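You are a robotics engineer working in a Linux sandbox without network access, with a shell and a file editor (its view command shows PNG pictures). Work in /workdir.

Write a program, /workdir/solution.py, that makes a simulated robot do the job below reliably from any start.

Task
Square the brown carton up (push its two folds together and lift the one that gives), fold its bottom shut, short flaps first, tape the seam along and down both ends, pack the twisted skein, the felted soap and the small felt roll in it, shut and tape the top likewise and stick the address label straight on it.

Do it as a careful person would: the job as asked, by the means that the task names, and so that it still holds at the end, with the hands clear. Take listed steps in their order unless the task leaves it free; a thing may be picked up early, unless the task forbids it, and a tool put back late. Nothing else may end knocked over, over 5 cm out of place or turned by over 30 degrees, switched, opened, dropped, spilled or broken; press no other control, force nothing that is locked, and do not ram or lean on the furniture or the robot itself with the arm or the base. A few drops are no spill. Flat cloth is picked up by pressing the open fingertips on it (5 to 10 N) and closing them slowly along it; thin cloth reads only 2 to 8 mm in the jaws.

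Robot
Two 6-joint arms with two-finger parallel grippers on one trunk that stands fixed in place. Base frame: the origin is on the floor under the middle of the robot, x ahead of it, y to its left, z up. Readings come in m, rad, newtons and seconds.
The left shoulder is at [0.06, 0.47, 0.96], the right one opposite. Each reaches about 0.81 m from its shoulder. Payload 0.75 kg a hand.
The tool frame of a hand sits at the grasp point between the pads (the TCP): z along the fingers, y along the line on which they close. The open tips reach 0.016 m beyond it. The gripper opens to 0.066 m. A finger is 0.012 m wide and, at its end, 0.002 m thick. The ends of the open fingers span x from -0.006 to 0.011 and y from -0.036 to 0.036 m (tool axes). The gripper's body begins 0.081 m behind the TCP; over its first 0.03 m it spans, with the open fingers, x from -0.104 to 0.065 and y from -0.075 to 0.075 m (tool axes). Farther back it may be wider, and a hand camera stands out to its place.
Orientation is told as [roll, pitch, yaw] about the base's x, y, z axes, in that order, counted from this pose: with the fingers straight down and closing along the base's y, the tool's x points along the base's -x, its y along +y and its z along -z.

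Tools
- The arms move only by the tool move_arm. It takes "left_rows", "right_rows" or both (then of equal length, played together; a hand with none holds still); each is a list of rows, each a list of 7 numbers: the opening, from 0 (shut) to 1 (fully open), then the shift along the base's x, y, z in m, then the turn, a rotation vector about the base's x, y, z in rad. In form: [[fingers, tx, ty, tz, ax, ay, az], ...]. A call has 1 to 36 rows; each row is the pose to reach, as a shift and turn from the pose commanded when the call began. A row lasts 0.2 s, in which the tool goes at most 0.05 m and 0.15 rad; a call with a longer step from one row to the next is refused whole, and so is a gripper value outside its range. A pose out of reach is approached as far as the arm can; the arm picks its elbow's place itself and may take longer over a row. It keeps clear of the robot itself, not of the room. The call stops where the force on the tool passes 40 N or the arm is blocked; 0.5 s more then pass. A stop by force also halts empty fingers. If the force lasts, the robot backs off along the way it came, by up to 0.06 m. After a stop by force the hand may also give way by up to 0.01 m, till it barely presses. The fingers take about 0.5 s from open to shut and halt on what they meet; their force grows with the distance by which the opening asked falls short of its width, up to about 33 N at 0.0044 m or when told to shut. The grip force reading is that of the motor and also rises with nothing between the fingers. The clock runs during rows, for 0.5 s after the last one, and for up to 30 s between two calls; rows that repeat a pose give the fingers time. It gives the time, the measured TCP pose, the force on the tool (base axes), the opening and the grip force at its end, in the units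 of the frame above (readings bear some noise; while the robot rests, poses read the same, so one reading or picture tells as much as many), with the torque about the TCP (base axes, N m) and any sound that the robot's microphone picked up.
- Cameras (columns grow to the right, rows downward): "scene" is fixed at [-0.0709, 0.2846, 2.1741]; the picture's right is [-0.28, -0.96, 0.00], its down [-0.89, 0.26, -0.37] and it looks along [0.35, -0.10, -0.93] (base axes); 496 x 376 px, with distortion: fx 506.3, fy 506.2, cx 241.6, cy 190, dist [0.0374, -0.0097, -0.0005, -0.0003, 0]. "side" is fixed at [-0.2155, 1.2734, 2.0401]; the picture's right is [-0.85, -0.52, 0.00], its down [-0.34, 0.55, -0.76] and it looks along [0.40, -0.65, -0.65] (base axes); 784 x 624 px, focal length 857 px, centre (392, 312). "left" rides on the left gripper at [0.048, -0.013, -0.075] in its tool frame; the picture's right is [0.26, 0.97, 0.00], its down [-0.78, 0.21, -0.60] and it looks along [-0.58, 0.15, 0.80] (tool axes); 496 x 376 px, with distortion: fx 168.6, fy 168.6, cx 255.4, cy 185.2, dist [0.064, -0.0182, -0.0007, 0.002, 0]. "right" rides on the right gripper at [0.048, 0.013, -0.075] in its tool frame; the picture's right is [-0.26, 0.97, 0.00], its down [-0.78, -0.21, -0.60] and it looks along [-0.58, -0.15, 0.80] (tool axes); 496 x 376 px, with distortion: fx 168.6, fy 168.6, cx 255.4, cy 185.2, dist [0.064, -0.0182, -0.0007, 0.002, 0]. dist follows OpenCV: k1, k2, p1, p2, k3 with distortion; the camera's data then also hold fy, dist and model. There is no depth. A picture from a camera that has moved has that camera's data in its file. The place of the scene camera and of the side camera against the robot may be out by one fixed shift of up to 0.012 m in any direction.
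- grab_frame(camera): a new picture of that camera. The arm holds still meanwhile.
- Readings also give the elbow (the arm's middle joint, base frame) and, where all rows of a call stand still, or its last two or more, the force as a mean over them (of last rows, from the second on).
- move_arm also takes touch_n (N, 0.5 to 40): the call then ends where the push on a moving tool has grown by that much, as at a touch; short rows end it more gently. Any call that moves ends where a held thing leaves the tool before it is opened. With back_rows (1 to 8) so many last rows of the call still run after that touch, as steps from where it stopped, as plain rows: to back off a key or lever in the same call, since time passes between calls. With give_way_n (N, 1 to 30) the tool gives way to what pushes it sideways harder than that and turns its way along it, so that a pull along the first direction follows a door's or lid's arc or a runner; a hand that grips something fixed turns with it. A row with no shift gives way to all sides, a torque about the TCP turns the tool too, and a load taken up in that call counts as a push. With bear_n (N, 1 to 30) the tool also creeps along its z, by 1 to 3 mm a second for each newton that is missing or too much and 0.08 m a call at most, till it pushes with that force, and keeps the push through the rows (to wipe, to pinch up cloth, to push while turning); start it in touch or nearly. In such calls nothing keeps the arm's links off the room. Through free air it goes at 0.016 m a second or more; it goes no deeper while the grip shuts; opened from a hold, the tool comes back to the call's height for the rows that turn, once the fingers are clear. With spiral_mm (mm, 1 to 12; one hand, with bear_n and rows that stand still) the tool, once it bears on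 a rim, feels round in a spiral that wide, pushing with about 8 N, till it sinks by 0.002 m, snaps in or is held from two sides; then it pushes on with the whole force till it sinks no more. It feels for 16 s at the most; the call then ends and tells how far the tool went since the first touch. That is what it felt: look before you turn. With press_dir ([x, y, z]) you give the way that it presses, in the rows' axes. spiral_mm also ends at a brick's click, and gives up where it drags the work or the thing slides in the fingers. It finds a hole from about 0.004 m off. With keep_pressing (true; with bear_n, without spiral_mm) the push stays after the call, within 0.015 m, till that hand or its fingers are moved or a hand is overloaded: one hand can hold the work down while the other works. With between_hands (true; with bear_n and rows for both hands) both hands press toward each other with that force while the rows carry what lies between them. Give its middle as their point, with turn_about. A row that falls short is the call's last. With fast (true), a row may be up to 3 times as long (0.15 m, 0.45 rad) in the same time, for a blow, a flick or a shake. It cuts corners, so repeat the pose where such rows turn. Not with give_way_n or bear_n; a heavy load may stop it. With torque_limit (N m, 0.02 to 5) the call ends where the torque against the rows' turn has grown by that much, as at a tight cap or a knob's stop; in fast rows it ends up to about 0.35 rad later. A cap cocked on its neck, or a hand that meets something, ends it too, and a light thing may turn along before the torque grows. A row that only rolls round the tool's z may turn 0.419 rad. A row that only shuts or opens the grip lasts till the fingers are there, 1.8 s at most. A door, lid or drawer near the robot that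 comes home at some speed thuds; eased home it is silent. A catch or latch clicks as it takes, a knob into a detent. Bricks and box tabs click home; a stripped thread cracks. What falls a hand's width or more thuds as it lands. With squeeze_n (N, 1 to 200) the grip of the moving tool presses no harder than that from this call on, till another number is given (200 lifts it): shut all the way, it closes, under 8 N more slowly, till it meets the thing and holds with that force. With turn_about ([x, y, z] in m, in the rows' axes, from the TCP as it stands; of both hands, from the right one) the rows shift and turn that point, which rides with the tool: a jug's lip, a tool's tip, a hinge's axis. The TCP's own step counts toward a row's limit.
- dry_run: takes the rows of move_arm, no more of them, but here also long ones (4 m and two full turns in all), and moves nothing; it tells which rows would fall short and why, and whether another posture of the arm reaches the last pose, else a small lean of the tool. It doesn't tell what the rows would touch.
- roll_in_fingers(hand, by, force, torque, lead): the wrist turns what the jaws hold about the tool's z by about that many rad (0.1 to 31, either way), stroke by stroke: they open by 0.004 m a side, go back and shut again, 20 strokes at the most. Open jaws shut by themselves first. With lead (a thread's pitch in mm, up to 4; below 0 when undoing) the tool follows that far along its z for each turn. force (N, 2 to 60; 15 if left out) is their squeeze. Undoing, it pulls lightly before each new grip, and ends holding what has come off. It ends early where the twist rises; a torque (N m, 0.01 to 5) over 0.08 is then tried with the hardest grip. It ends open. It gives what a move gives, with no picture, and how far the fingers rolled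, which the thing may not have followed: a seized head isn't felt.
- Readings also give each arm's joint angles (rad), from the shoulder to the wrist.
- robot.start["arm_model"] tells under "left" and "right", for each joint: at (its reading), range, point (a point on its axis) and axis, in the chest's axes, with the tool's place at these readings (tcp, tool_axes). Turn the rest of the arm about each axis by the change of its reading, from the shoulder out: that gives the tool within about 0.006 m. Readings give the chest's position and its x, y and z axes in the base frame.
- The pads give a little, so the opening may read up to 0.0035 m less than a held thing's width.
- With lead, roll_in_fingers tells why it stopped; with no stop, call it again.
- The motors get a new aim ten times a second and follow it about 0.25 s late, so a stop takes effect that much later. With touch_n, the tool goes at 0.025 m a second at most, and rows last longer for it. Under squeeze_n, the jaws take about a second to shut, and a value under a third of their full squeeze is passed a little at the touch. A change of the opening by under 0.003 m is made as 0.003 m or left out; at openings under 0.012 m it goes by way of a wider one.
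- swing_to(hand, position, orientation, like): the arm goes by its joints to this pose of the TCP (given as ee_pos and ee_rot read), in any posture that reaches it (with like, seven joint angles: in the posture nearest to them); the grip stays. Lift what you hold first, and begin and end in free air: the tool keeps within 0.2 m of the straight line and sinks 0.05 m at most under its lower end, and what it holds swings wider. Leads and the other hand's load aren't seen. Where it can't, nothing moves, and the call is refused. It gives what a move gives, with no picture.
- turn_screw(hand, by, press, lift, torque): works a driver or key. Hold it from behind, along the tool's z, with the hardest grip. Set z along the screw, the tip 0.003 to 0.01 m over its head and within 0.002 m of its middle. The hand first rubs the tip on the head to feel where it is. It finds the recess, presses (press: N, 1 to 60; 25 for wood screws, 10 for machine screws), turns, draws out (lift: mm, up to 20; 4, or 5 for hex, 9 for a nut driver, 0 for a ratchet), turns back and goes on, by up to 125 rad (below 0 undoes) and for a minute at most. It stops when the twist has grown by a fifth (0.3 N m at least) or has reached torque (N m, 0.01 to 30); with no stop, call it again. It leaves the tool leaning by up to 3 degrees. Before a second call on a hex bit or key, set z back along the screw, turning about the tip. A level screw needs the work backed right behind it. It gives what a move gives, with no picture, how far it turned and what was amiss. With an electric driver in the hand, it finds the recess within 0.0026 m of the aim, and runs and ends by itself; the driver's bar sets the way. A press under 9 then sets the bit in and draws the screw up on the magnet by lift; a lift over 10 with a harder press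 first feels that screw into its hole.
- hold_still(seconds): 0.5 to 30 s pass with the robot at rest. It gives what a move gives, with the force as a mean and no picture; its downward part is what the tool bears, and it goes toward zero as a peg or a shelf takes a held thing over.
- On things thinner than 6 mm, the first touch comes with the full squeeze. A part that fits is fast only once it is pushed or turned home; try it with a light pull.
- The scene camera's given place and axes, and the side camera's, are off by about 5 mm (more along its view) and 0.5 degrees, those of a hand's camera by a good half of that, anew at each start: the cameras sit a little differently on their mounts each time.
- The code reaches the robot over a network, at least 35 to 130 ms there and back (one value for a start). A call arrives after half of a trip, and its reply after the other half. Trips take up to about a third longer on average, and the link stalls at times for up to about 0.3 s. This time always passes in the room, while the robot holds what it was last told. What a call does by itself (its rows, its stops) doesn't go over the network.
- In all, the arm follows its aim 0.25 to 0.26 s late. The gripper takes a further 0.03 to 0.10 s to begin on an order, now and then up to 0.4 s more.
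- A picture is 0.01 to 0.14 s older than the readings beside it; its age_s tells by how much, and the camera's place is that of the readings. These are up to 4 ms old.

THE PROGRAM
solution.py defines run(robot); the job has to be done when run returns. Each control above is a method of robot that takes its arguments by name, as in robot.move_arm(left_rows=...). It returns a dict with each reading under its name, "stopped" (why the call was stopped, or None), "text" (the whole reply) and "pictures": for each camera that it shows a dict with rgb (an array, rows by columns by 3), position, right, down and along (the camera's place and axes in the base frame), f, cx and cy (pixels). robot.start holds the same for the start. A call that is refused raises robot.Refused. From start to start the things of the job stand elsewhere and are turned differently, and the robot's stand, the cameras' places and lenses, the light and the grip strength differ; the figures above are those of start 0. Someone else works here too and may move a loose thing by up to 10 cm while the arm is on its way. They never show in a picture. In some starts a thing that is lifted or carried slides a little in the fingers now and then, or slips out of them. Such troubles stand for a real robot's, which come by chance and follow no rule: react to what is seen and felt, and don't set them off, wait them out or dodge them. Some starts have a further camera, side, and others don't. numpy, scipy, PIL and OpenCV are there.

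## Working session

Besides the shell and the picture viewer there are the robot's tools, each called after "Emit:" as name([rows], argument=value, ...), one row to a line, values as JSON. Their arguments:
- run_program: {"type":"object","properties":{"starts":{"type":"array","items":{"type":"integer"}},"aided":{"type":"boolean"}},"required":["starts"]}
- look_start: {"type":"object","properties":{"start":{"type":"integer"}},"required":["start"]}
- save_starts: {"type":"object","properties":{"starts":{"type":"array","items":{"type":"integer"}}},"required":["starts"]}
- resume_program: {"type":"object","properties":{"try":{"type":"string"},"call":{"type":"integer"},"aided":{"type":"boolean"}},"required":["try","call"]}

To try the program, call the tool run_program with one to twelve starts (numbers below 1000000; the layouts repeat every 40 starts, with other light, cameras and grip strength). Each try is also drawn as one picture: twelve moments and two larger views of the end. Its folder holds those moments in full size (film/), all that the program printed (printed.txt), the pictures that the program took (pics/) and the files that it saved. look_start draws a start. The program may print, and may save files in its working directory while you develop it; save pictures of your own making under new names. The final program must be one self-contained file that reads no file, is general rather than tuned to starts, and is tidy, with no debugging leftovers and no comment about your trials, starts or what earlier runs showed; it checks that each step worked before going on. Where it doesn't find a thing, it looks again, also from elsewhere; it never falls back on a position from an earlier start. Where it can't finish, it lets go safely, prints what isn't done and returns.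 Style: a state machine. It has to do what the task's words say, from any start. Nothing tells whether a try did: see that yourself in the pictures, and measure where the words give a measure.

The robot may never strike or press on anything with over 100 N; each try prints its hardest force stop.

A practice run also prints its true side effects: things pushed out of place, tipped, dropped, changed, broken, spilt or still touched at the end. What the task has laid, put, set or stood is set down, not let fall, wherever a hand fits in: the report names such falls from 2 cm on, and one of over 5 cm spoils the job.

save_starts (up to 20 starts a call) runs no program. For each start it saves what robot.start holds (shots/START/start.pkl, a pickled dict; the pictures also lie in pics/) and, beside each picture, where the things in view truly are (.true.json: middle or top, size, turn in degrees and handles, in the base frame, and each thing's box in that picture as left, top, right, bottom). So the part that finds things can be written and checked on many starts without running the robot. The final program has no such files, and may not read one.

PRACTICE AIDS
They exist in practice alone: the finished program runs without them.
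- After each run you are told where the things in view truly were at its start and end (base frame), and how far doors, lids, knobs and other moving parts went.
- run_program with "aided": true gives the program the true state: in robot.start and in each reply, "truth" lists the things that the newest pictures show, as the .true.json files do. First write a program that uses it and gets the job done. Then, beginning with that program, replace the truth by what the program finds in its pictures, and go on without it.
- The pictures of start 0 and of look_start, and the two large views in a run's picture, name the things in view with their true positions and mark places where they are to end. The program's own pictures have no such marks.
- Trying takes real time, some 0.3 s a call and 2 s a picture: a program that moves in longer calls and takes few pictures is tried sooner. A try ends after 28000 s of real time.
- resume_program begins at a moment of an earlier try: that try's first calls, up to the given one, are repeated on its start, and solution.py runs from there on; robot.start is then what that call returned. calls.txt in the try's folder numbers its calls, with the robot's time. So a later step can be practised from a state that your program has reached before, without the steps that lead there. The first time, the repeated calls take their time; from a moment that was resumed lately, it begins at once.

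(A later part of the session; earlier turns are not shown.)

View /workdir/tmp/a.png

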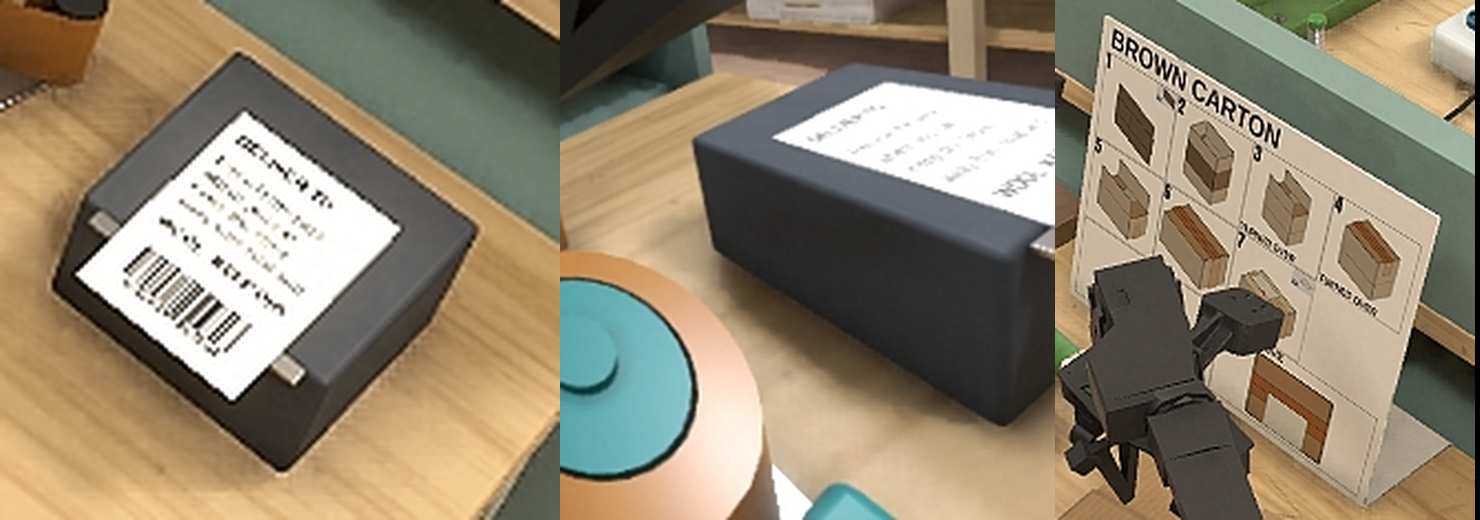

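```bash
cd /workdir/dev && wc -l *.py && cat base.py
```

```text
   62 ba.py
   20 ba2.py
   90 ba3.py
  271 base.py
   37 cam.py
   56 dbg.py
   19 draw.py
   22 e1.py
   15 e10.py
    8 e11.py
    6 e12.py
   20 e13.py
   15 e14.py
   10 e15.py
   23 e16.py
   11 e17.py
   12 e18.py
   12 e19.py
   26 e2.py
   21 e20.py
   19 e21.py
   17 e22.py
   14 e23.py
   20 e24.py
   19 e25.py
   16 e26.py
   16 e27.py
   17 e28.py
   32 e29.py
   39 e3.py
   20 e30.py
   11 e31.py
   18 e32.py
    7 e33.py
   29 e34.py
   11 e4.py
   18 e5.py
   20 e6.py
   30 e7.py
   18 e8.py
   15 e9.py
   15 edge.py
   25 fitkp.py
   18 fitkp2.py
   54 gunlib.py
   28 lay.py
   19 mont.py
   12 plog.py
   24 reach1.py
   16 reach2.py
   14 reach3.py
  257 steps1.py
 1644 total
import math
import re

import cv2
import numpy as np
from scipy import ndimage
from scipy.optimize import least_squares
from scipy.spatial.transform import Rotation

X, Y, Z = np.eye(3)
DOWN = np.diag([-1.0, 1.0, -1.0])
TIP = 0.016
PACE = np.array([16, 16, 14, 9, 10, 9])


# ---------------------------------------------------------------- geometry

def vec(*a):
    return np.array(a, float)


def norm(v):
    return float(np.linalg.norm(v))


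def unit(v):
    return np.asarray(v, float) / norm(v)


def turn(rv):
    return cv2.Rodrigues(np.asarray(rv, float))[0]


def rot(axis, degrees):
    return turn(unit(axis) * math.radians(degrees))


def rotvec(R):
    return Rotation.from_matrix(R).as_rotvec()


def heading(degrees):
    return rot(Z, degrees) @ X


def azimuth(v):
    return math.degrees(math.atan2(v[1], v[0]))


def wrap(degrees, period=360.0):
    return (degrees + period / 2) % period - period / 2


def tool(z, x=None, y=None):
    """Tool axes with the fingers along z and x, or else y, as near as can be to the one given."""
    z = unit(z)
    if x is None:
        x = np.cross(y, z)
    x = unit(x - z * np.dot(x, z))
    return np.column_stack([x, np.cross(z, x), z])


def lean(toward, tilt, roll=0.0):
    """Tool axes with the fingers tilted from straight down toward a heading, then rolled."""
    return rot(Z, toward) @ rot(Y, -tilt) @ DOWN @ rot(Z, roll)


def tip_at(point, R, grip=None, push=None):
    return point - TIP * R[:, 2], R, grip, push


# ---------------------------------------------------------------- arms

class Arm:
    """Kinematics, readings and the running command of one arm."""

    JOINTS = [0, 1, 3, 4, 5, 6]
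    FRICTION = vec(0.0018, 0.0104, 0.0068, 0.0039, 0.0031, 0.0031)
    SAG = vec(0.0, 0.0375, 0.0174, 0.006, 0.051, 0.0)
    GIVE = 1 / vec(70, 250, 230, 80, 150, 80)

    def __init__(self, name, start):
        self.name = name
        model, chest = start["arm_model"][name], np.array(start["chest position"])
        self.q0 = np.array(model["at"])[self.JOINTS]
        self.range = np.array(model["range"])[self.JOINTS]
        self.points = np.array(model["point"])[self.JOINTS] + chest
        self.axes = np.array([unit(model["axis"][k]) for k in self.JOINTS])
        self.p0 = np.array(model["tcp"]) + chest
        self.R0 = Rotation.from_matrix(np.array(model["tool_axes"]).T).as_matrix()
        tcp, _, points, axes = self.fk(np.zeros(6))
        self.shoulder, self.upper = points[1], points[2] - points[1]
        self.fore, self.hand = norm(points[4] - points[2]), norm(tcp - points[4])
        self.signs = np.sign(axes.sum(axis=1))
        self.read(start)
        self.grip, self.drag, self.push, self.missed = 1.0, np.zeros(6), np.zeros(3), 0.0
        self.adopt()
        self.cmd = self.command(self.p, self.R, self.q, self.drag)

    def read(self, reply):
        self.p = np.array(reply[self.name + "_ee_pos"], float)
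        self.R = Rotation.from_euler("xyz", reply[self.name + "_ee_rot"]).as_matrix() @ DOWN
        self.q = np.array(reply[self.name + "_joint angles"], float)[self.JOINTS]
        self.force = np.array(reply[self.name + "_force"], float)
        self.width = reply[self.name + "_width"]

    def adopt(self):
        """Take the measured pose as the aim."""
        self.aim, self.aim_q = (self.p.copy(), self.R.copy()), self.q.copy()

    @property
    def tip(self):
        return self.p + TIP * self.R[:, 2]

    def fk(self, q):
        R, t, points, axes = np.eye(3), np.zeros(3), np.empty((6, 3)), np.empty((6, 3))
        for k in range(6):
            points[k], axes[k] = R @ self.points[k] + t, R @ self.axes[k]
            R = R @ turn(self.axes[k] * (q[k] - self.q0[k]))
            t = points[k] - R @ self.points[k]
        return R @ self.p0 + t, R @ self.R0, points, axes

    def postures(self, p, R):
        """Both sets of joint angles that give this pose, and by how much the wrist falls short of it."""
        reach = p - self.hand * R[:, 2] - self.shoulder
        upper, fore, span = norm(self.upper), self.fore, norm(reach)
        short = max(0.0, span - 0.993 * (upper + fore))
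        span -= short
        bend = math.acos(np.clip((span ** 2 - upper ** 2 - fore ** 2) / (2 * upper * fore), -1, 1))
        slope = math.acos(reach[2] / norm(reach)) - math.atan2(fore * math.sin(bend), upper + fore * math.cos(bend))
        waist, crank = math.atan2(reach[1], reach[0]), math.atan2(self.upper[0], self.upper[2])
        M = turn(-Y * (slope + bend)) @ turn(-Z * waist) @ R
        roll, pitch, spin = math.atan2(M[1, 2], M[0, 2]), math.acos(np.clip(M[2, 2], -1, 1)), math.atan2(M[2, 1], -M[2, 0])
        both = [vec(waist, slope - crank, bend + crank, roll + k * math.pi, pitch * (1 - 2 * k), spin + k * math.pi) for k in (0, 1)]
        return [wrap(q * self.signs, 2 * math.pi) for q in both], short

    def ik(self, p, R, near=None):
        """The posture nearest to a given one, and how far it is out of reach or out of the joints' range."""
        near = self.aim_q if near is None else near
        both, short = self.postures(p, R)
        q = near + min((wrap(q - near, 2 * math.pi) for q in both), key=norm)
        inside = np.clip(q, *self.range.T)
        return inside, short + 0.2 * norm(q - inside)

    def cost(self, q):
        beyond = np.maximum(0.0, np.maximum(self.range[:, 0] + 0.5 - q, q - self.range[:, 1] + 0.5))
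        return norm(q - self.aim_q) + 10 * beyond[3:].sum() + 2 * (q[4] < 0)

    def command(self, p, R, q, drag):
        """The pose to ask for, so that the soft joints come to rest at p, R."""
        at, axes_now, points, axes = self.fk(q)
        lever = np.cross(axes, at - 0.1 * axes_now[:, 2] - points) @ Z
        dq = drag + self.SAG * lever + self.GIVE * (np.cross(axes, at - points) @ self.push)
        there, axes_there = self.fk(q + dq)[:2]
        return p + there - at, axes_there @ axes_now.T @ R

    def row(self, p, R, gain=5.0):
        """Advance the aim to p, R and give the pose to ask for."""
        q, miss = self.ik(p, R)
        if miss > 0.002:
            self.missed = max(self.missed, miss)
            p, R = self.fk(q)[:2]
        self.drag = np.clip(self.drag + gain * (q - self.aim_q), -self.FRICTION, self.FRICTION)
        self.aim, self.aim_q = (p, R), q
        return self.command(p, R, q, self.drag)

    def learn(self, gain):
        """In free air, what the tool misses its aim by is put down to the command."""
        (p, R), (cp, cR) = self.aim, self.cmd
        self.cmd = cp + gain * (self.p - p), turn(gain * rotvec(self.R @ R.T)) @ cR


class Hands:
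    """Moves one arm or both through way points, each (position, axes, opening, push); None keeps a part."""

    def __init__(self, robot):
        self.robot = robot
        self.L, self.R = Arm("left", robot.start), Arm("right", robot.start)

    @staticmethod
    def ways(arms, step, swing):
        now = {arm: (*arm.aim, arm.grip, arm.push) for arm in arms}
        rows = {arm: [] for arm in arms}
        for i in range(max(map(len, arms.values()))):
            goal = {}
            for arm, way in arms.items():
                given = (*way[min(i, len(way) - 1)], None, None, None)
                goal[arm] = tuple(old if new is None else new for old, new in zip(now[arm], given))
            turns = {arm: rotvec(goal[arm][1] @ now[arm][1].T) for arm in arms}
            n = max(max(norm(goal[arm][0] - now[arm][0]) / step, norm(turns[arm]) / swing,
                        norm(goal[arm][3] - now[arm][3]) / 2.5) for arm in arms)
            n = max(1, math.ceil(n - 1e-6))
            for arm in arms:
                (p, R, _, push), (target, _, grip, pushed) = now[arm], goal[arm]
                rows[arm] += [(p + (target - p) * k, turn(turns[arm] * k) @ R, grip, push + (pushed - push) * k)
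                              for k in np.arange(1, n + 1) / n]
            now = goal
        return rows

    def go(self, L=None, R=None, step=0.03, swing=0.11, free="", gain=5.0, **options):
        """Returns True if the motion was stopped early. free names the hands that end in free air."""
        arms = {arm: [way] if isinstance(way, tuple) else list(way)
                for arm, way in ((self.L, L), (self.R, R)) if way is not None}
        rows = self.ways(arms, step, swing)
        for first in range(0, len(next(iter(rows.values()))), 36):
            asked, lists = {}, {}
            for arm in arms:
                asked[arm], lists[arm.name + "_rows"] = [arm.cmd], []
                for p, axes, grip, arm.push in rows[arm][first:first + 36]:
                    (cp, cR), (lp, lR) = arm.row(p, axes, gain), asked[arm][-1]
                    shift, rv = cp - lp, rotvec(cR @ lR.T)
                    cp = lp + shift / max(1.0, norm(shift) / 0.049)
                    cR = turn(rv / max(1.0, norm(rv) / 0.147)) @ lR
                    asked[arm].append((cp, cR))
                    lists[arm.name + "_rows"].append([float(v) for v in (grip, *(cp - arm.cmd[0]), *rotvec(cR @ arm.cmd[1].T))])
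                    arm.grip = grip
            reply = self.robot.move_arm(**lists, **options)
            self.L.read(reply)
            self.R.read(reply)
            self.reply = reply
            for arm in arms:
                arm.cmd = asked[arm][-1]
            if reply["stopped"]:
                self.after_stop(asked, reply["stopped"])
                return True
        for arm in arms:
            if arm.name[0].upper() in free:
                arm.learn(0.5)
        return False

    @staticmethod
    def after_stop(asked, why):
        """A stop leaves the command at the measured pose, or on the row's line as far along as the tool got."""
        found = re.search(r"row (\d+)", why)
        for arm, poses in asked.items():
            k = min(int(found.group(1)), len(poses) - 1) if found else len(poses) - 1
            (p0, _), (p1, R1) = poses[k - 1], poses[k]
            along = unit(p1 - p0) if norm(p1 - p0) > 1e-5 else np.zeros(3)
            arm.cmd = p0 + along * np.clip(np.dot(arm.p - p0, along), 0.0, norm(p1 - p0)), R1
            if "measured one" in why:
                arm.cmd = arm.p.copy(), arm.R.copy()
            arm.push = np.zeros(3)
            arm.adopt()

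    def travel(self, L=None, R=None, like=None, **options):
        """Go by the joints to poses in free air, in the posture that leaves the wrist most room."""
        ways = {}
        for key, goal in (("L", L), ("R", R)):
            if goal is not None:
                arm = getattr(self, key)
                q = min(arm.postures(*goal[:2])[0], key=arm.cost)
                if like and key in like:
                    q = arm.ik(*goal[:2], like[key])[0]
                ways[key] = arm, q, goal[2:]
        n = max(math.ceil(np.abs((q - arm.aim_q) * PACE).max()) for arm, q, _ in ways.values())
        return self.go(**{key: [(*arm.fk(arm.aim_q + (q - arm.aim_q) * k / n)[:2], *rest) for k in range(1, n + 1)]
                          for key, (arm, q, rest) in ways.items()}, step=0.045, swing=0.14, free="".join(ways), **options)

    def settle(self, which, within=0.0015, tries=3):
        """Correct the named hands, which are in free air, till they rest at their aims."""
        for _ in range(tries):
            ways = {}
            for key in which:
                arm = getattr(self, key)
                if norm(arm.p - arm.aim[0]) + 0.05 * norm(rotvec(arm.R @ arm.aim[1].T)) > within:
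                    arm.learn(0.9)
                    arm.aim_q = arm.ik(arm.p, arm.R)[0]
                    ways[key] = arm.aim
            if not ways:
                return
            self.go(**ways, gain=12.0)
```

```bash
cd /workdir/dev && cat dbg.py gunlib.py steps1.py
```

```text
# ---------------------------------------------------------------- development aids
import pickle
np.set_printoptions(precision=4, suppress=True, linewidth=200)
LOG = []
_go = Hands.go
def go(self, *a, **k):
    r = _go(self, *a, **k)
    for x in (self.L, self.R):
        if x.missed:
            print(f"  REACH {x.name} short by {x.missed:.3f} going to {x.aim[0].round(3)} q {x.aim_q.round(2)}"); x.missed = 0.0
    self.n = getattr(self, "n", 0) + 1
    extra = [l for l in self.reply["text"].split("\n") if not l.startswith(("left", "right", "chest", "time_s", "truth", "stops so far"))]
    if r and "as much as was asked" not in self.reply["stopped"]:
        print("  STOP", self.reply["stopped"][:200])
    elif extra and not r:
        print("  TEXT", " | ".join(extra)[:300])
    LOG.append(({x.name: (x.cmd, x.aim) for x in (self.L, self.R)}, {k: v for k, v in self.reply.items() if k not in ("pictures", "truth", "text")}))
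    return r
Hands.go = go
def dump(self):
    pickle.dump(LOG, open("log.pkl", "wb"))
    pickle.dump({x.name: (x.cmd, x.aim, x.aim_q, x.drag, x.grip) for x in (self.L, self.R)}, open("arms.pkl", "wb"))
def show(self, tag="", which="LR"):
    print(f"[{self.reply['time_s']:.0f}s] {tag}", *(f"{a.name[0]}: tip {a.tip.round(3)} e {((a.p - a.aim[0]) * 1000).round(0)} r {np.degrees(rotvec(a.R @ a.aim[1].T)).round(0)} F {a.force.round(0)} w {a.width}" for a in (self.L, self.R) if a.name[0].upper() in which))
def look(self, cam):
    r = self.robot.grab_frame(camera=cam)
    self.truth = {t["name"]: t for t in r.get("truth", [])}
    self.known = {**getattr(self, "known", {}), **self.truth}
    LOG.append(("truth", cam, self.truth))
    return r["pictures"][cam]
def tr(self, cam="side", gun=False):
    self.look(cam)
    T = self.truth
    c = T.get("brown carton")
    print("   T", c and (c["centre"], c["yaw"], c["tilt"]), " ".join("".join(w[0] for w in n.split()[2:]) + f"={t['now']:.0f}" for n, t in sorted(T.items()) if "now" in t and "carton" in n),
          [v for k, v in T.get("teal tape gun", {}).items() if k in ("centre", "yaw", "tilt", "handles")] if gun else "")
Hands.dump, Hands.show, Hands.look, Hands.tr = dump, show, look, tr
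def pose(self):
    self.look("side")
    c = self.known["brown carton"]
    return np.array(c["centre"]), c["yaw"], c["tilt"]
def wall(self):
    T = self.truth
    return T["brown carton left wall"]["now"] if "brown carton left wall" in T else 180 - T["brown carton back wall"]["now"]
Hands.pose, Hands.wall = pose, wall
def gun(self, cam="side"):
    self.look(cam)
    t = self.truth.get("teal tape gun")
    if t:
        a = self.R
        print("   G", t["centre"], t["yaw"], t["tilt"], t["foot_top_z"], t["handles"], "| in hand", (a.R.T @ (np.array(t["centre"]) - a.p) * 1000).round(0), (a.R.T @ (np.array(t["handles"][0]) - a.p) * 1000).round(0), [k for k in self.truth if "tape" in k])
    return t
Hands.gun = gun
def reach_note(self):
    print("   q", self.L.q.round(2), self.R.q.round(2))
Hands.joints = reach_note
ROLLER = vec(0.1415, -0.0505, 0)
HANDLE = vec(-0.093, -0.018, 0)
def align(a, b):
    c = np.cross(unit(a), unit(b))
    return turn(c / max(norm(c), 1e-9) * math.atan2(norm(c), unit(a) @ unit(b)))
class Held:
    def __init__(self, b, g, yaw):
        self.b = b; G = rot(Z, yaw)
        self.R = b.R.R.T @ G; self.p = b.R.R.T @ (g + G @ ROLLER - b.R.p)
    def now(self):
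        a = self.b.R
        return a.p + a.R @ self.p, a.R @ self.R
    def fix(self, apply=True, tag=""):
        self.b.look("side"); t = self.b.truth.get("teal tape gun")
        if not t:
            self.b.look("left"); t = self.b.truth.get("teal tape gun")
        a = self.b.R; r, G = self.now()
        c, h = np.array(t["centre"]), np.array(t["handles"][0])
        G2 = align(G @ HANDLE, h - c) @ G; r2 = c + G2 @ ROLLER
        box = ""
        if "brown carton" in self.b.truth:
            cc, ya, _ = frame(self.b, False); s = heading(ya); fl = [round(v["now"]) for k, v in sorted(self.b.truth.items()) if k.endswith(("back bottom flap", "front bottom flap"))]
            box = f"s,n,z {(1000 * vec((r2 - cc) @ s, (r2 - cc) @ heading(ya + 90), r2[2] - 0.9145)).round(0)} psi {wrap(math.degrees(math.atan2(G2[2, 0], G2[:, 0] @ s)) + 180) - 180:.0f} box {cc[:2].round(3)} {ya} {fl}"
        print(f"   {tag} {box} off {(G.T @ (r2 - r) * 1000).round(0)} F {a.force.round(0)}")
        if apply:
            self.R, self.p = a.R.T @ G2, a.R.T @ (r2 - a.p)
    def at(self, point, s, psi):
        u = math.cos(math.radians(psi)) * s + math.sin(math.radians(psi)) * Z; w = np.cross(Z, s)
        R = np.column_stack([u, np.cross(w, u), w]) @ self.R.T
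        return point - R @ self.p, R
def take_gun(b, du=-0.05, tilt=35, dz=0.0, roll=180):
    t = b.gun() or b.gun("scene") or b.gun("right") or dict(centre=[0.481, -0.309, 0.769], yaw=-6); g = np.array(t["centre"]); yaw = t["yaw"]
    u, v = heading(yaw), heading(yaw + 90)
    p = g + du * u - 0.018 * v + dz * Z; R = lean(yaw, tilt, roll)
    b.travel(R=(p + 0.12 * Z, R, 1)); b.joints()
    b.go(R=(p + 0.04 * Z, R, 1), free="R")
    b.go(R=(p, R), step=0.015)
    b.go(R=[(None, None, 0)] * 4)
    h = Held(b, g, yaw)
    b.go(R=(p + 0.12 * Z, R, None, 3.5 * Z), step=0.02); h.fix(tag="lifted")
    return h
def nominal(b, tilt=35, du=-0.05, roll=180):
    h = Held(b, vec(0, 0, 0), 0); Rg = lean(0, tilt, roll)
    h.R, h.p = Rg.T, Rg.T @ (ROLLER - vec(du, -0.018, 0))
    return h
def tape(b):
    return {k: v for k, v in b.truth.items() if "tape" in k and "gun" not in k}
def put_gun(b, h, g, yaw):
    G = rot(Z, yaw); R = G @ h.R.T; p = g + G @ ROLLER - R @ h.p
    b.travel(R=(p + 0.15 * Z, R, 0, 3.5 * Z)); b.joints(); h.fix(True, "over home")
    R = G @ h.R.T; p = g + G @ ROLLER - R @ h.p
    R = lean(yaw, 35, 180); p = g + G @ vec(-0.05, -0.018, 0) + (p - g - G @ vec(-0.05, -0.018, 0)) * vec(1, 1, 0)
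    b.go(R=(p + 0.07 * Z, R), free="R"); b.go(R=(p + 0.004 * Z, R, None, 0 * Z), step=0.008); b.show("gun down", "R"); b.gun()
    b.go(R=[(None, None, 1)] * 3); b.go(R=(p + 0.12 * Z, R), free="R"); b.gun()
TABLE = 0.74
def square(b, c, yaw, end=140):
    e = heading(yaw); n = np.cross(Z, e); c = vec(c[0], c[1], 0.74)
    RL = lean(yaw, 13); RR = lean(yaw + 180, 18)
    pl = c - 0.121 * e; pr = c + 0.261 * e
    b.go(L=tip_at(pl + 0.10 * Z, RL, 0.6), R=tip_at(pr + 0.10 * Z, RR, 0), free="LR")
    b.go(L=tip_at(pl + 0.02 * Z, RL), R=tip_at(pr + 0.02 * Z, RR), step=0.02, free="LR")
    b.go(L=tip_at(pl + 0.001 * Z, RL), R=tip_at(pr, RR), step=0.004)
    zl, zr = b.L.tip[2] - 0.74, b.R.tip[2] - 0.74 + 0.0045
    b.go(L=tip_at(pl + zl * Z, RL), R=tip_at(pr + zr * Z, RR), step=0.005)
    b.go(L=tip_at(pl + 0.013 * e + zl * Z, RL, None, 2 * e), R=tip_at(pr - 0.013 * e + zr * Z, RR, None, -2 * e), step=0.005)
    pl, pr = b.L.tip.copy(), b.R.tip.copy()
    def slide(th):
        return np.interp(th, [30, 90], [0, 0.08]) * e
    def arc(th):
        t = math.radians(th)
        return pr + slide(th) + 0.14 * (math.cos(t) - 1) * e + (0.14 * math.sin(t) - np.interp(th, [30, 90], [0, 0.025])) * Z
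    def force(th):
        return np.interp(th, [0, 10, 30, 60, 90], [17, 15, 10, 7, 6])
    def at(ts):
        b.go(L=[tip_at(pl + slide(t) + np.interp(t, [30, 90], [0, 0.008]) * Z, lean(yaw, np.interp(t, [30, 85], [13, 52])), None, force(t) * e) for t in ts],
             R=[tip_at(arc(t), lean(yaw + 180, np.interp(t, [40, 90], [18, 0])), None, -force(t) * e) for t in ts], step=0.01)
    at([0, 2, 4, 6, 8, 10]); at([14, 18, 22, 26, 30]); at([40, 50, 60, 70, 80, 90]); b.show(90); b.tr()
    top = b.R.tip.copy(); RR = b.R.aim[1]
    b.go(R=tip_at(top - 0.004 * Z, RR, None, -5 * e - 10 * Z), step=0.005)
    b.go(L=[tip_at(b.L.tip + 0.03 * Z - 0.06 * e, b.L.aim[1], None, 0 * e), tip_at(pl + 0.18 * Z - 0.1 * e, RL)], free="L")
    def over(th, push):
        t = math.radians(th)
        return tip_at(top + 0.125 * math.cos(t) * e + 0.125 * (math.sin(t) - 1) * Z - 0.004 * Z, lean(yaw + 160, np.interp(th, [100, 140], [0, 25])) @ rot(Z, -20), None, push)
    b.go(R=[over(t, np.interp(t, [90, 120], [1, 0.3]) * (-4 * e - 10 * Z)) for t in range(95, end + 1, 5)], step=0.01); b.show(end, "R"); b.tr()
    b.go(R=[over(t, 0 * e) for t in range(end, 69, -10)], step=0.02); b.show(end, "R"); b.tr()
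    b.go(R=(b.R.aim[0] + 0.03 * e + 0.08 * Z,), free="R")

def roll(b, c0, c1, yaw, half, phi0, phi1, lift, force=5.0, peek=False):
    """c0, c1: grip centre before and after; the axis runs along heading(yaw) from the left hand to the right."""
    e = heading(yaw)
    def hands(c, phi, gap, f):
        beta = np.clip(50 * math.cos(math.radians(phi)), -35, 35); Q = rot(e, phi); out = {}
        for key, s in (("L", 1), ("R", -1)):
            R = Q @ lean(yaw + 90 - 90 * s, 90 - beta)
            out[key] = tip_at(c - s * (half + gap) * e, R, 1.0, s * f * e)
        return out
    def go(poses, **k):
        return b.go(L=[p["L"] for p in poses], R=[p["R"] for p in poses], **k)
    b.travel(**hands(c0 + 0.10 * Z, phi0, 0.04, 0)); b.joints()
    go([hands(c0, phi0, 0.03, 0)], free="LR"); b.show("beside")
    go([hands(c0, phi0, 0.005, 0), hands(c0, phi0, 0.0, force)], step=0.01); b.show("squeezed"); b.tr()
    way = []
    for k in np.linspace(0, 1, 13):
        way.append(hands(c0 + (c1 - c0) * k + lift(k) * Z, phi0 + (phi1 - phi0) * k, 0, force))
    for part in (way[:4], way[4:9], way[9:]):
        go(part, step=0.02); b.show("rolling"); b.tr(); b.joints()
    go([hands(c1, phi1, 0, force)], step=0.008); b.show("down"); b.tr()
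    go([hands(c1, phi1, 0.0, 0), hands(c1, phi1, 0.04, 0)], step=0.01, free="LR"); b.tr()
    go([hands(c1 + 0.12 * Z, phi1, 0.06, 0)], free="LR")

def stand_up(b, c, yaw, goal, goal_yaw):
    """c: middle of the wall that lies on the table."""
    e = heading(yaw); n = np.cross(Z, e); mid = vec(c[0], c[1], TABLE + 0.0735)
    R = lean(yaw + 90, 45); p = mid + 0.107 * e - 0.095 * n
    b.travel(R=(p - 0.05 * R[:, 2] + 0.03 * Z - 0.02 * n, R, 1)); b.joints()
    b.go(R=(p - 0.04 * R[:, 2], R), free="R")
    b.go(R=(p, R), step=0.015); b.show("at flap", "R")
    b.go(R=[(None, None, 0)] * 4); b.show("pinched", "R"); b.tr()
    way = []
    for k in np.linspace(0, 1, 13)[1:]:
        Q = rot(Z, (goal_yaw - yaw) * k) @ rot(e, -90 * k)
        z = np.interp(k, [0, 0.25, 0.6, 1], [0.0735, 0.17, 0.19, 0.16])
        m = mid + (goal - mid) * k; m[2] = TABLE + z
        way.append((m + Q @ (p - mid), Q @ R))
    for part in (way[:4], way[4:8], way[8:]):
        b.go(R=part, free="R"); b.show("turning", "R"); b.tr(); b.joints()
    b.go(R=(way[-1][0] - 0.039 * Z, None, None, -2 * Z), step=0.01); b.show("down", "R"); b.tr()
    b.go(R=[(None, None, 1, 0 * Z)] * 3); b.tr()
    b.go(R=(b.R.aim[0] - 0.07 * b.R.aim[1][:, 2],), free="R")

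def frame(b, fresh=True):
    """Middle on the table, heading of the long sides, heading of the short sides (both mod 180)."""
    for cam in ("side", "scene") if fresh else ():
        b.look(cam); T = b.truth
        if "brown carton" in T:
            break
    T = b.known
    c, e = np.array(T["brown carton"]["centre"]), heading(T["brown carton"]["yaw"])
    n = np.cross(Z, e); n *= np.sign(n @ (np.array(T["brown carton inside"]["top"]) - c))
    th = math.radians(next((t["now"] if "back" not in k else 180 - t["now"] for k, t in b.truth.items() if k.endswith("wall")), 90))
    d = math.cos(th) * e + math.sin(th) * n
    c = c + 0.07 * d + 0.002 * n; c[2] = TABLE
    return c, azimuth(e), azimuth(d)

def fold(b, c, d, normal, half, rim, r=0.05, tilt=58, grip=0.5, stops=(20, 45, 70, 90), keep=False):
    """d: from the middle to the left hand's crease; normal: that flap's outward normal."""
    def at(th, s):
        t = math.radians(th); off = 0.006
        n = s * normal
        return tip_at(c + s * half * d + rim * Z - (r * math.sin(t) - off * math.cos(t)) * n + (r * math.cos(t) + off * math.sin(t)) * Z, lean(azimuth(-n), tilt), grip)
    def go(ts, **k):
        return b.go(L=[at(t, 1) for t in ts], R=[at(t, -1) for t in ts], **k)
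    def out(s, gap, up):
        p, R, g, _ = at(0, s)
        return p + gap * s * normal + up * Z, R, g
    b.travel(L=out(1, 0.05, 0.06), R=out(-1, 0.05, 0.06)); b.joints()
    b.go(L=out(1, 0.03, 0), R=out(-1, 0.03, 0), free="LR")
    last = 0
    for end in stops:
        go(list(range(last, end, 10)) + [end], step=0.012); last = end; b.show(f"{end} {tang(b.L, normal):.1f} {tang(b.R, normal):.1f}"); b.tr()
    if not keep:
        go(range(end, -1, -15), step=0.02)
        b.go(L=out(1, 0.04, 0.05), R=out(-1, 0.04, 0.05), free="LR"); b.tr()

def tang(a, d):
    r = a.p - a.shoulder; t = unit(vec(-r[1], r[0], 0)); return a.force @ t / (t @ d)

def yaw_by(b, c, across, rim, angle, goal):
    """Pinch the long flap on the side of across and turn the carton about its middle."""
    R = lean(azimuth(across) + 90, 0); p = c + 0.072 * across + (rim + 0.055) * Z
    R = min((R, R @ rot(Z, 180)), key=lambda R: sum(b.R.cost(min(b.R.postures(c + Q @ (p - c), Q @ R)[0], key=b.R.cost)) for Q in (np.eye(3), rot(Z, angle))))
    b.travel(R=(p + 0.07 * Z, R, 1)); b.joints(); b.go(R=(p, R), step=0.015); b.go(R=[(None, None, 0)] * 4); b.show("pinch", "R")
    b.go(R=[(c + (goal - c) * k + rot(Z, angle * k) @ (p - c) + np.interp(k, [0, 0.2, 0.8, 1], [0.01, 0.02, 0.02, 0]) * Z, rot(Z, angle * k) @ R) for k in np.linspace(0, 1, 11)], step=0.02); b.joints(); b.tr()
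    b.go(R=[(None, None, 1)] * 3); b.go(R=(b.R.aim[0] + 0.07 * Z,), free="R")

def crease(b, key, w, n, side, depth=0.024):
    """w: middle of the crease; n: inward; side: level and along the crease, away from the robot."""
    R = lean(azimuth(side), 10)
    def at(x, z, grip=1):
        return tip_at(w + 0.028 * side + (x - 0.036) * n + z * Z, R, grip)
    b.travel(**{key: at(-0.045, 0.11)})
    b.go(**{key: at(-0.035, 0.048)}, free=key)
    for way in ([at(0.0, 0.048), at(0.02, 0.044)], [at(0.038, 0.03), at(0.042, 0.0)], [at(0.042, -depth)]):
        b.go(**{key: way}, step=0.012); b.show("fold", key); b.tr()
    b.go(**{key: [at(0.036, -depth, g) for g in (0.8, 0.6, 0.4, 0.2, 0, 0, 0)]}); b.show("crease", key); b.tr()

def pinch(b, key, p, side, down=4):
    R = lean(azimuth(side), 0); arm = getattr(b, key)
    R = min((R, R @ rot(Z, 180)), key=lambda R: arm.cost(min(arm.postures(p, R)[0], key=arm.cost)))
    b.travel(**{key: (p + 0.07 * Z, R, 1)}); b.go(**{key: (p, R)}, step=0.015); b.go(**{key: [(None, None, 0)] * 4}); b.go(**{key: (None, None, None, -down * Z)})

def let_go(b, keys, up=0.07):
    b.go(**{k: [(None, None, 1, 0 * Z)] * 3 for k in keys}); b.go(**{k: (getattr(b, k).aim[0] + up * Z,) for k in keys}, free=keys)

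def recrease(b, key, w, n, side, depth=0.026):
    R = lean(azimuth(side), 10)
    def at(x, z, grip=1):
        return tip_at(w + 0.028 * side + (x - 0.036) * n + z * Z, R, grip)
    b.travel(**{key: at(0.042, 0.10)})
    b.go(**{key: at(0.042, 0.04)}, free=key)
    b.go(**{key: at(0.042, -depth)}, step=0.012); b.show("fold", key); b.tr()
    for _ in range(3):
        if not b.go(**{key: [at(0.036, -depth, 0)] * 5}):
            break
    b.show("crease", key); b.tr()

def push_long(b, key, w, n, stops, r=0.055, tilt=55, grip=0.5):
    R = lean(azimuth(n), tilt)
    def at(th):
        t = math.radians(th); off = 0.005
        return tip_at(w + (r * math.sin(t) - off * math.cos(t)) * n + (r * math.cos(t) + off * math.sin(t)) * Z, R, grip)
    b.travel(**{key: (at(0)[0] - 0.05 * n + 0.05 * Z, R, grip)}); b.joints()
    b.go(**{key: (at(0)[0] - 0.03 * n, R)}, free=key)
    last = 0
    for end in stops:
        b.go(**{key: [at(t) for t in list(range(last, end, 10)) + [end]]}, step=0.012); last = end; b.show(f"{end} {tang(getattr(b, key), n):.1f}", key); b.tr()

def vee(b, key, w, n, stops, r=0.045, tilt=45, press=12, start=0):
    """Push a long flap in with the upper finger; the lower one ends at the wall."""
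    arm = getattr(b, key)
    R = min((lean(azimuth(n), tilt, s) for s in (90, -90)), key=lambda R: arm.cost(min(arm.postures(w, R)[0], key=arm.cost)))
    up = R[:, 1] * np.sign(R[2, 1])
    def at(th, f=0, r=r):
        t = math.radians(th); off = 0.004
        return tip_at(w + (r * math.sin(t) - off * math.cos(t)) * n + (r * math.cos(t) + off * math.sin(t)) * Z - 0.034 * up, R, 1, -f * Z)
    def arc(th):
        return at(th, np.interp(th, [45, 90], [0, press]), np.interp(th, [45, 90], [0.056, r]))
    b.travel(**{key: (arc(start)[0] - 0.05 * n + 0.05 * Z, R, 1)}); b.joints()
    b.go(**{key: (arc(start)[0] - 0.03 * n, R)}, free=key)
    last = start
    for end in stops:
        b.go(**{key: [arc(t) for t in list(range(last, end, 10)) + [end]]}, step=0.012); last = end; b.show(f"{end} {tang(arm, n):.1f}", key); b.tr()

def straddle(b, c, ya):
    s = heading(ya); n = heading(ya + 90); w = c - 0.07 * n + 0.171 * Z + 0.065 * s
    R = lean(ya + 180, 35)
    def at(th):
        t = math.radians(th); r = np.interp(th, [0, 90], [0.055, 0.048]); g = np.interp(th, [30, 90], [1, 0.6])
        return tip_at(w + (r * math.sin(t) - 0.002 * math.cos(t) + 0.033 * g) * n + (r * math.cos(t) + 0.003 * math.sin(t)) * Z, R, g, np.interp(th, [0, 20, 60, 90], [0, 1, 1, 1]) * 6 * math.cos(t) * n - np.interp(th, [0, 60, 90], [0, 6, 16]) * Z)
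    b.go(L=[(b.L.aim[0], None, 1, 0 * Z)] * 3)
    b.go(L=at(0), free="L"); b.show("0", "L"); b.tr()
    for ts in ((10, 20, 30, 45), (55, 65, 75, 85, 90)):
        b.go(L=[at(t) for t in ts], step=0.01); b.show(ts[-1], "L"); b.tr()

def steady(b, key, w, n, r=0.04, press=12):
    arm = getattr(b, key)
    R = min((lean(azimuth(n), 45, s) for s in (90, -90)), key=lambda R: arm.cost(min(arm.postures(w, R)[0], key=arm.cost)))
    up = R[:, 1] * np.sign(R[2, 1]); p = w + r * n + 0.002 * Z - 0.034 * up
    b.travel(**{key: tip_at(p + 0.04 * Z - 0.02 * n, R, 1)})
    b.go(**{key: tip_at(p + 0.015 * Z, R)}, free=key)
    b.go(**{key: tip_at(p, R, 1, -press * Z)}, step=0.006)

def flip(b, c, ya, force=12.0, sense=-1, beta0=40):
    """Squeeze the long walls and turn end over end; ya heads to the near end."""
    e = heading(ya + 90); yaw = ya + 90
    def hands(z, phi, gap, f):
        beta = np.clip(60 * math.cos(math.radians(phi)), -beta0, beta0); Q = rot(e, sense * phi); out = {}
        for key, s in (("L", 1), ("R", -1)):
            R = Q @ lean(yaw + 90 - 90 * s, 90 - beta, 90 + 90 * s * sense)
            out[key] = tip_at(c + z * Z - s * (0.072 + gap) * e, R, 1.0, s * f * e)
        return out
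    def go(poses, **k):
        return b.go(L=[p["L"] for p in poses], R=[p["R"] for p in poses], **k)
    z0 = 0.10
    b.travel(**hands(z0 + 0.10, 0, 0.05, 0), like={'R': vec(0.8, 0, 2, -0.4, -0.4, -2.5)}); b.joints()
    go([hands(z0, 0, 0.03, 0)], free="LR"); b.show("beside")
    go([hands(z0, 0, 0.005, 0), hands(z0, 0, 0.0, force)], step=0.01); b.show(f"squeezed {tang(b.L, e):.1f} {tang(b.R, e):.1f}"); b.tr()
    go([hands(z0 + 0.07, 0, 0.0, force)], step=0.015); b.show("lifted"); b.tr()
    for a in (0, 60, 120):
        go([hands(z0 + 0.07, phi, 0, force) for phi in range(a + 15, a + 61, 15)], step=0.02); b.show(f"{a + 60} {tang(b.L, e):.1f} {tang(b.R, e):.1f}"); b.tr(); b.joints()
    go([hands(0.175 - z0, 180, 0, force)], step=0.012); b.show("down"); b.tr()
    go([hands(0.175 - z0, 180, 0.0, 0), hands(0.175 - z0, 180, 0.04, 0)], step=0.01, free="LR"); b.tr()
    go([hands(0.2, 180, 0.07, 0)], free="LR")

def tip_on_end(b, c, ya, force=10.0, grip=0.7, z0=0.13, off=0.05):
    s = heading(ya); e = heading(ya + 90)
    def hands(phi, gap, f, up=0.0):
        t = math.radians(phi); out = {}
        g = c + (0.11 * phi / 90 - off) * s + (z0 * math.cos(t) + (0.107 + off) * math.sin(t) + up) * Z
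        for key, k in (("L", 1), ("R", -1)):
            R = lean(azimuth(k * e), 86, k * (phi - 30))
            out[key] = tip_at(g - k * (0.0735 + gap) * e, R, grip, k * f * e)
        return out
    def go(poses, **k):
        return b.go(L=[p["L"] for p in poses], R=[p["R"] for p in poses], **k)
    b.travel(**hands(0, 0.05, 0, 0.05)); b.joints()
    go([hands(0, 0.025, 0)], free="LR")
    go([hands(0, 0.003, 0), hands(0, 0, force)], step=0.01); b.show("squeezed"); b.tr()
    go([hands(phi, 0, force, 0.015) for phi in (0, 15, 30, 45)], step=0.02); b.show("45"); b.tr(); b.joints()
    go([hands(phi, 0, force, 0.015) for phi in (60, 75, 90)], step=0.02); b.show("90"); b.tr(); b.joints()
    go([hands(90, 0, force, -0.004)], step=0.008); b.show("down"); b.tr()
    go([hands(90, 0, 0, -0.004), hands(90, 0.04, 0)], step=0.01, free="LR"); b.tr()
    go([hands(90, 0.05, 0, 0.12)], free="LR")
    return c + (0.11 - off + 0.1745 - z0) * s

def set_upright(b, foot, ya, goal, goal_ya, tilt=55, roll=180):
    s = heading(ya); e = heading(ya + 90)
    p = foot - 0.15 * s + 0.137 * Z + 0.072 * e; R = lean(ya, tilt, roll)
    b.travel(R=(p - 0.06 * R[:, 2] + 0.05 * Z, R, 1)); b.joints()
    b.go(R=(p - 0.05 * R[:, 2], R), free="R")
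    b.go(R=(p, R), step=0.015); b.show("at flap", "R")
    b.go(R=[(None, None, 0)] * 4); b.show("pinched", "R"); b.tr()
    end = goal + 0.03 * heading(goal_ya) + 0.072 * heading(goal_ya + 90)
    def at(phi, up):
        t = math.radians(phi); q = p + (end - p) * phi / 90; q[2] = TABLE + 0.137 * math.cos(t) + 0.15 * math.sin(t) + up
        return q, rot(Z, (goal_ya - ya) * phi / 90) @ rot(e, phi) @ R
    for part in ((0, 15, 30), (45, 60), (75, 90)):
        b.go(R=[at(phi, 0.03) for phi in part], step=0.025); b.show(part[-1], "R"); b.tr(); b.joints()
    b.go(R=(*at(90, 0), None, -2 * Z), step=0.01); b.show("down", "R"); b.tr()
    b.go(R=[(None, None, 1, 0 * Z)] * 3); b.tr()
    b.go(R=(b.R.aim[0] - 0.07 * b.R.aim[1][:, 2],), free="R"); b.tr()
```

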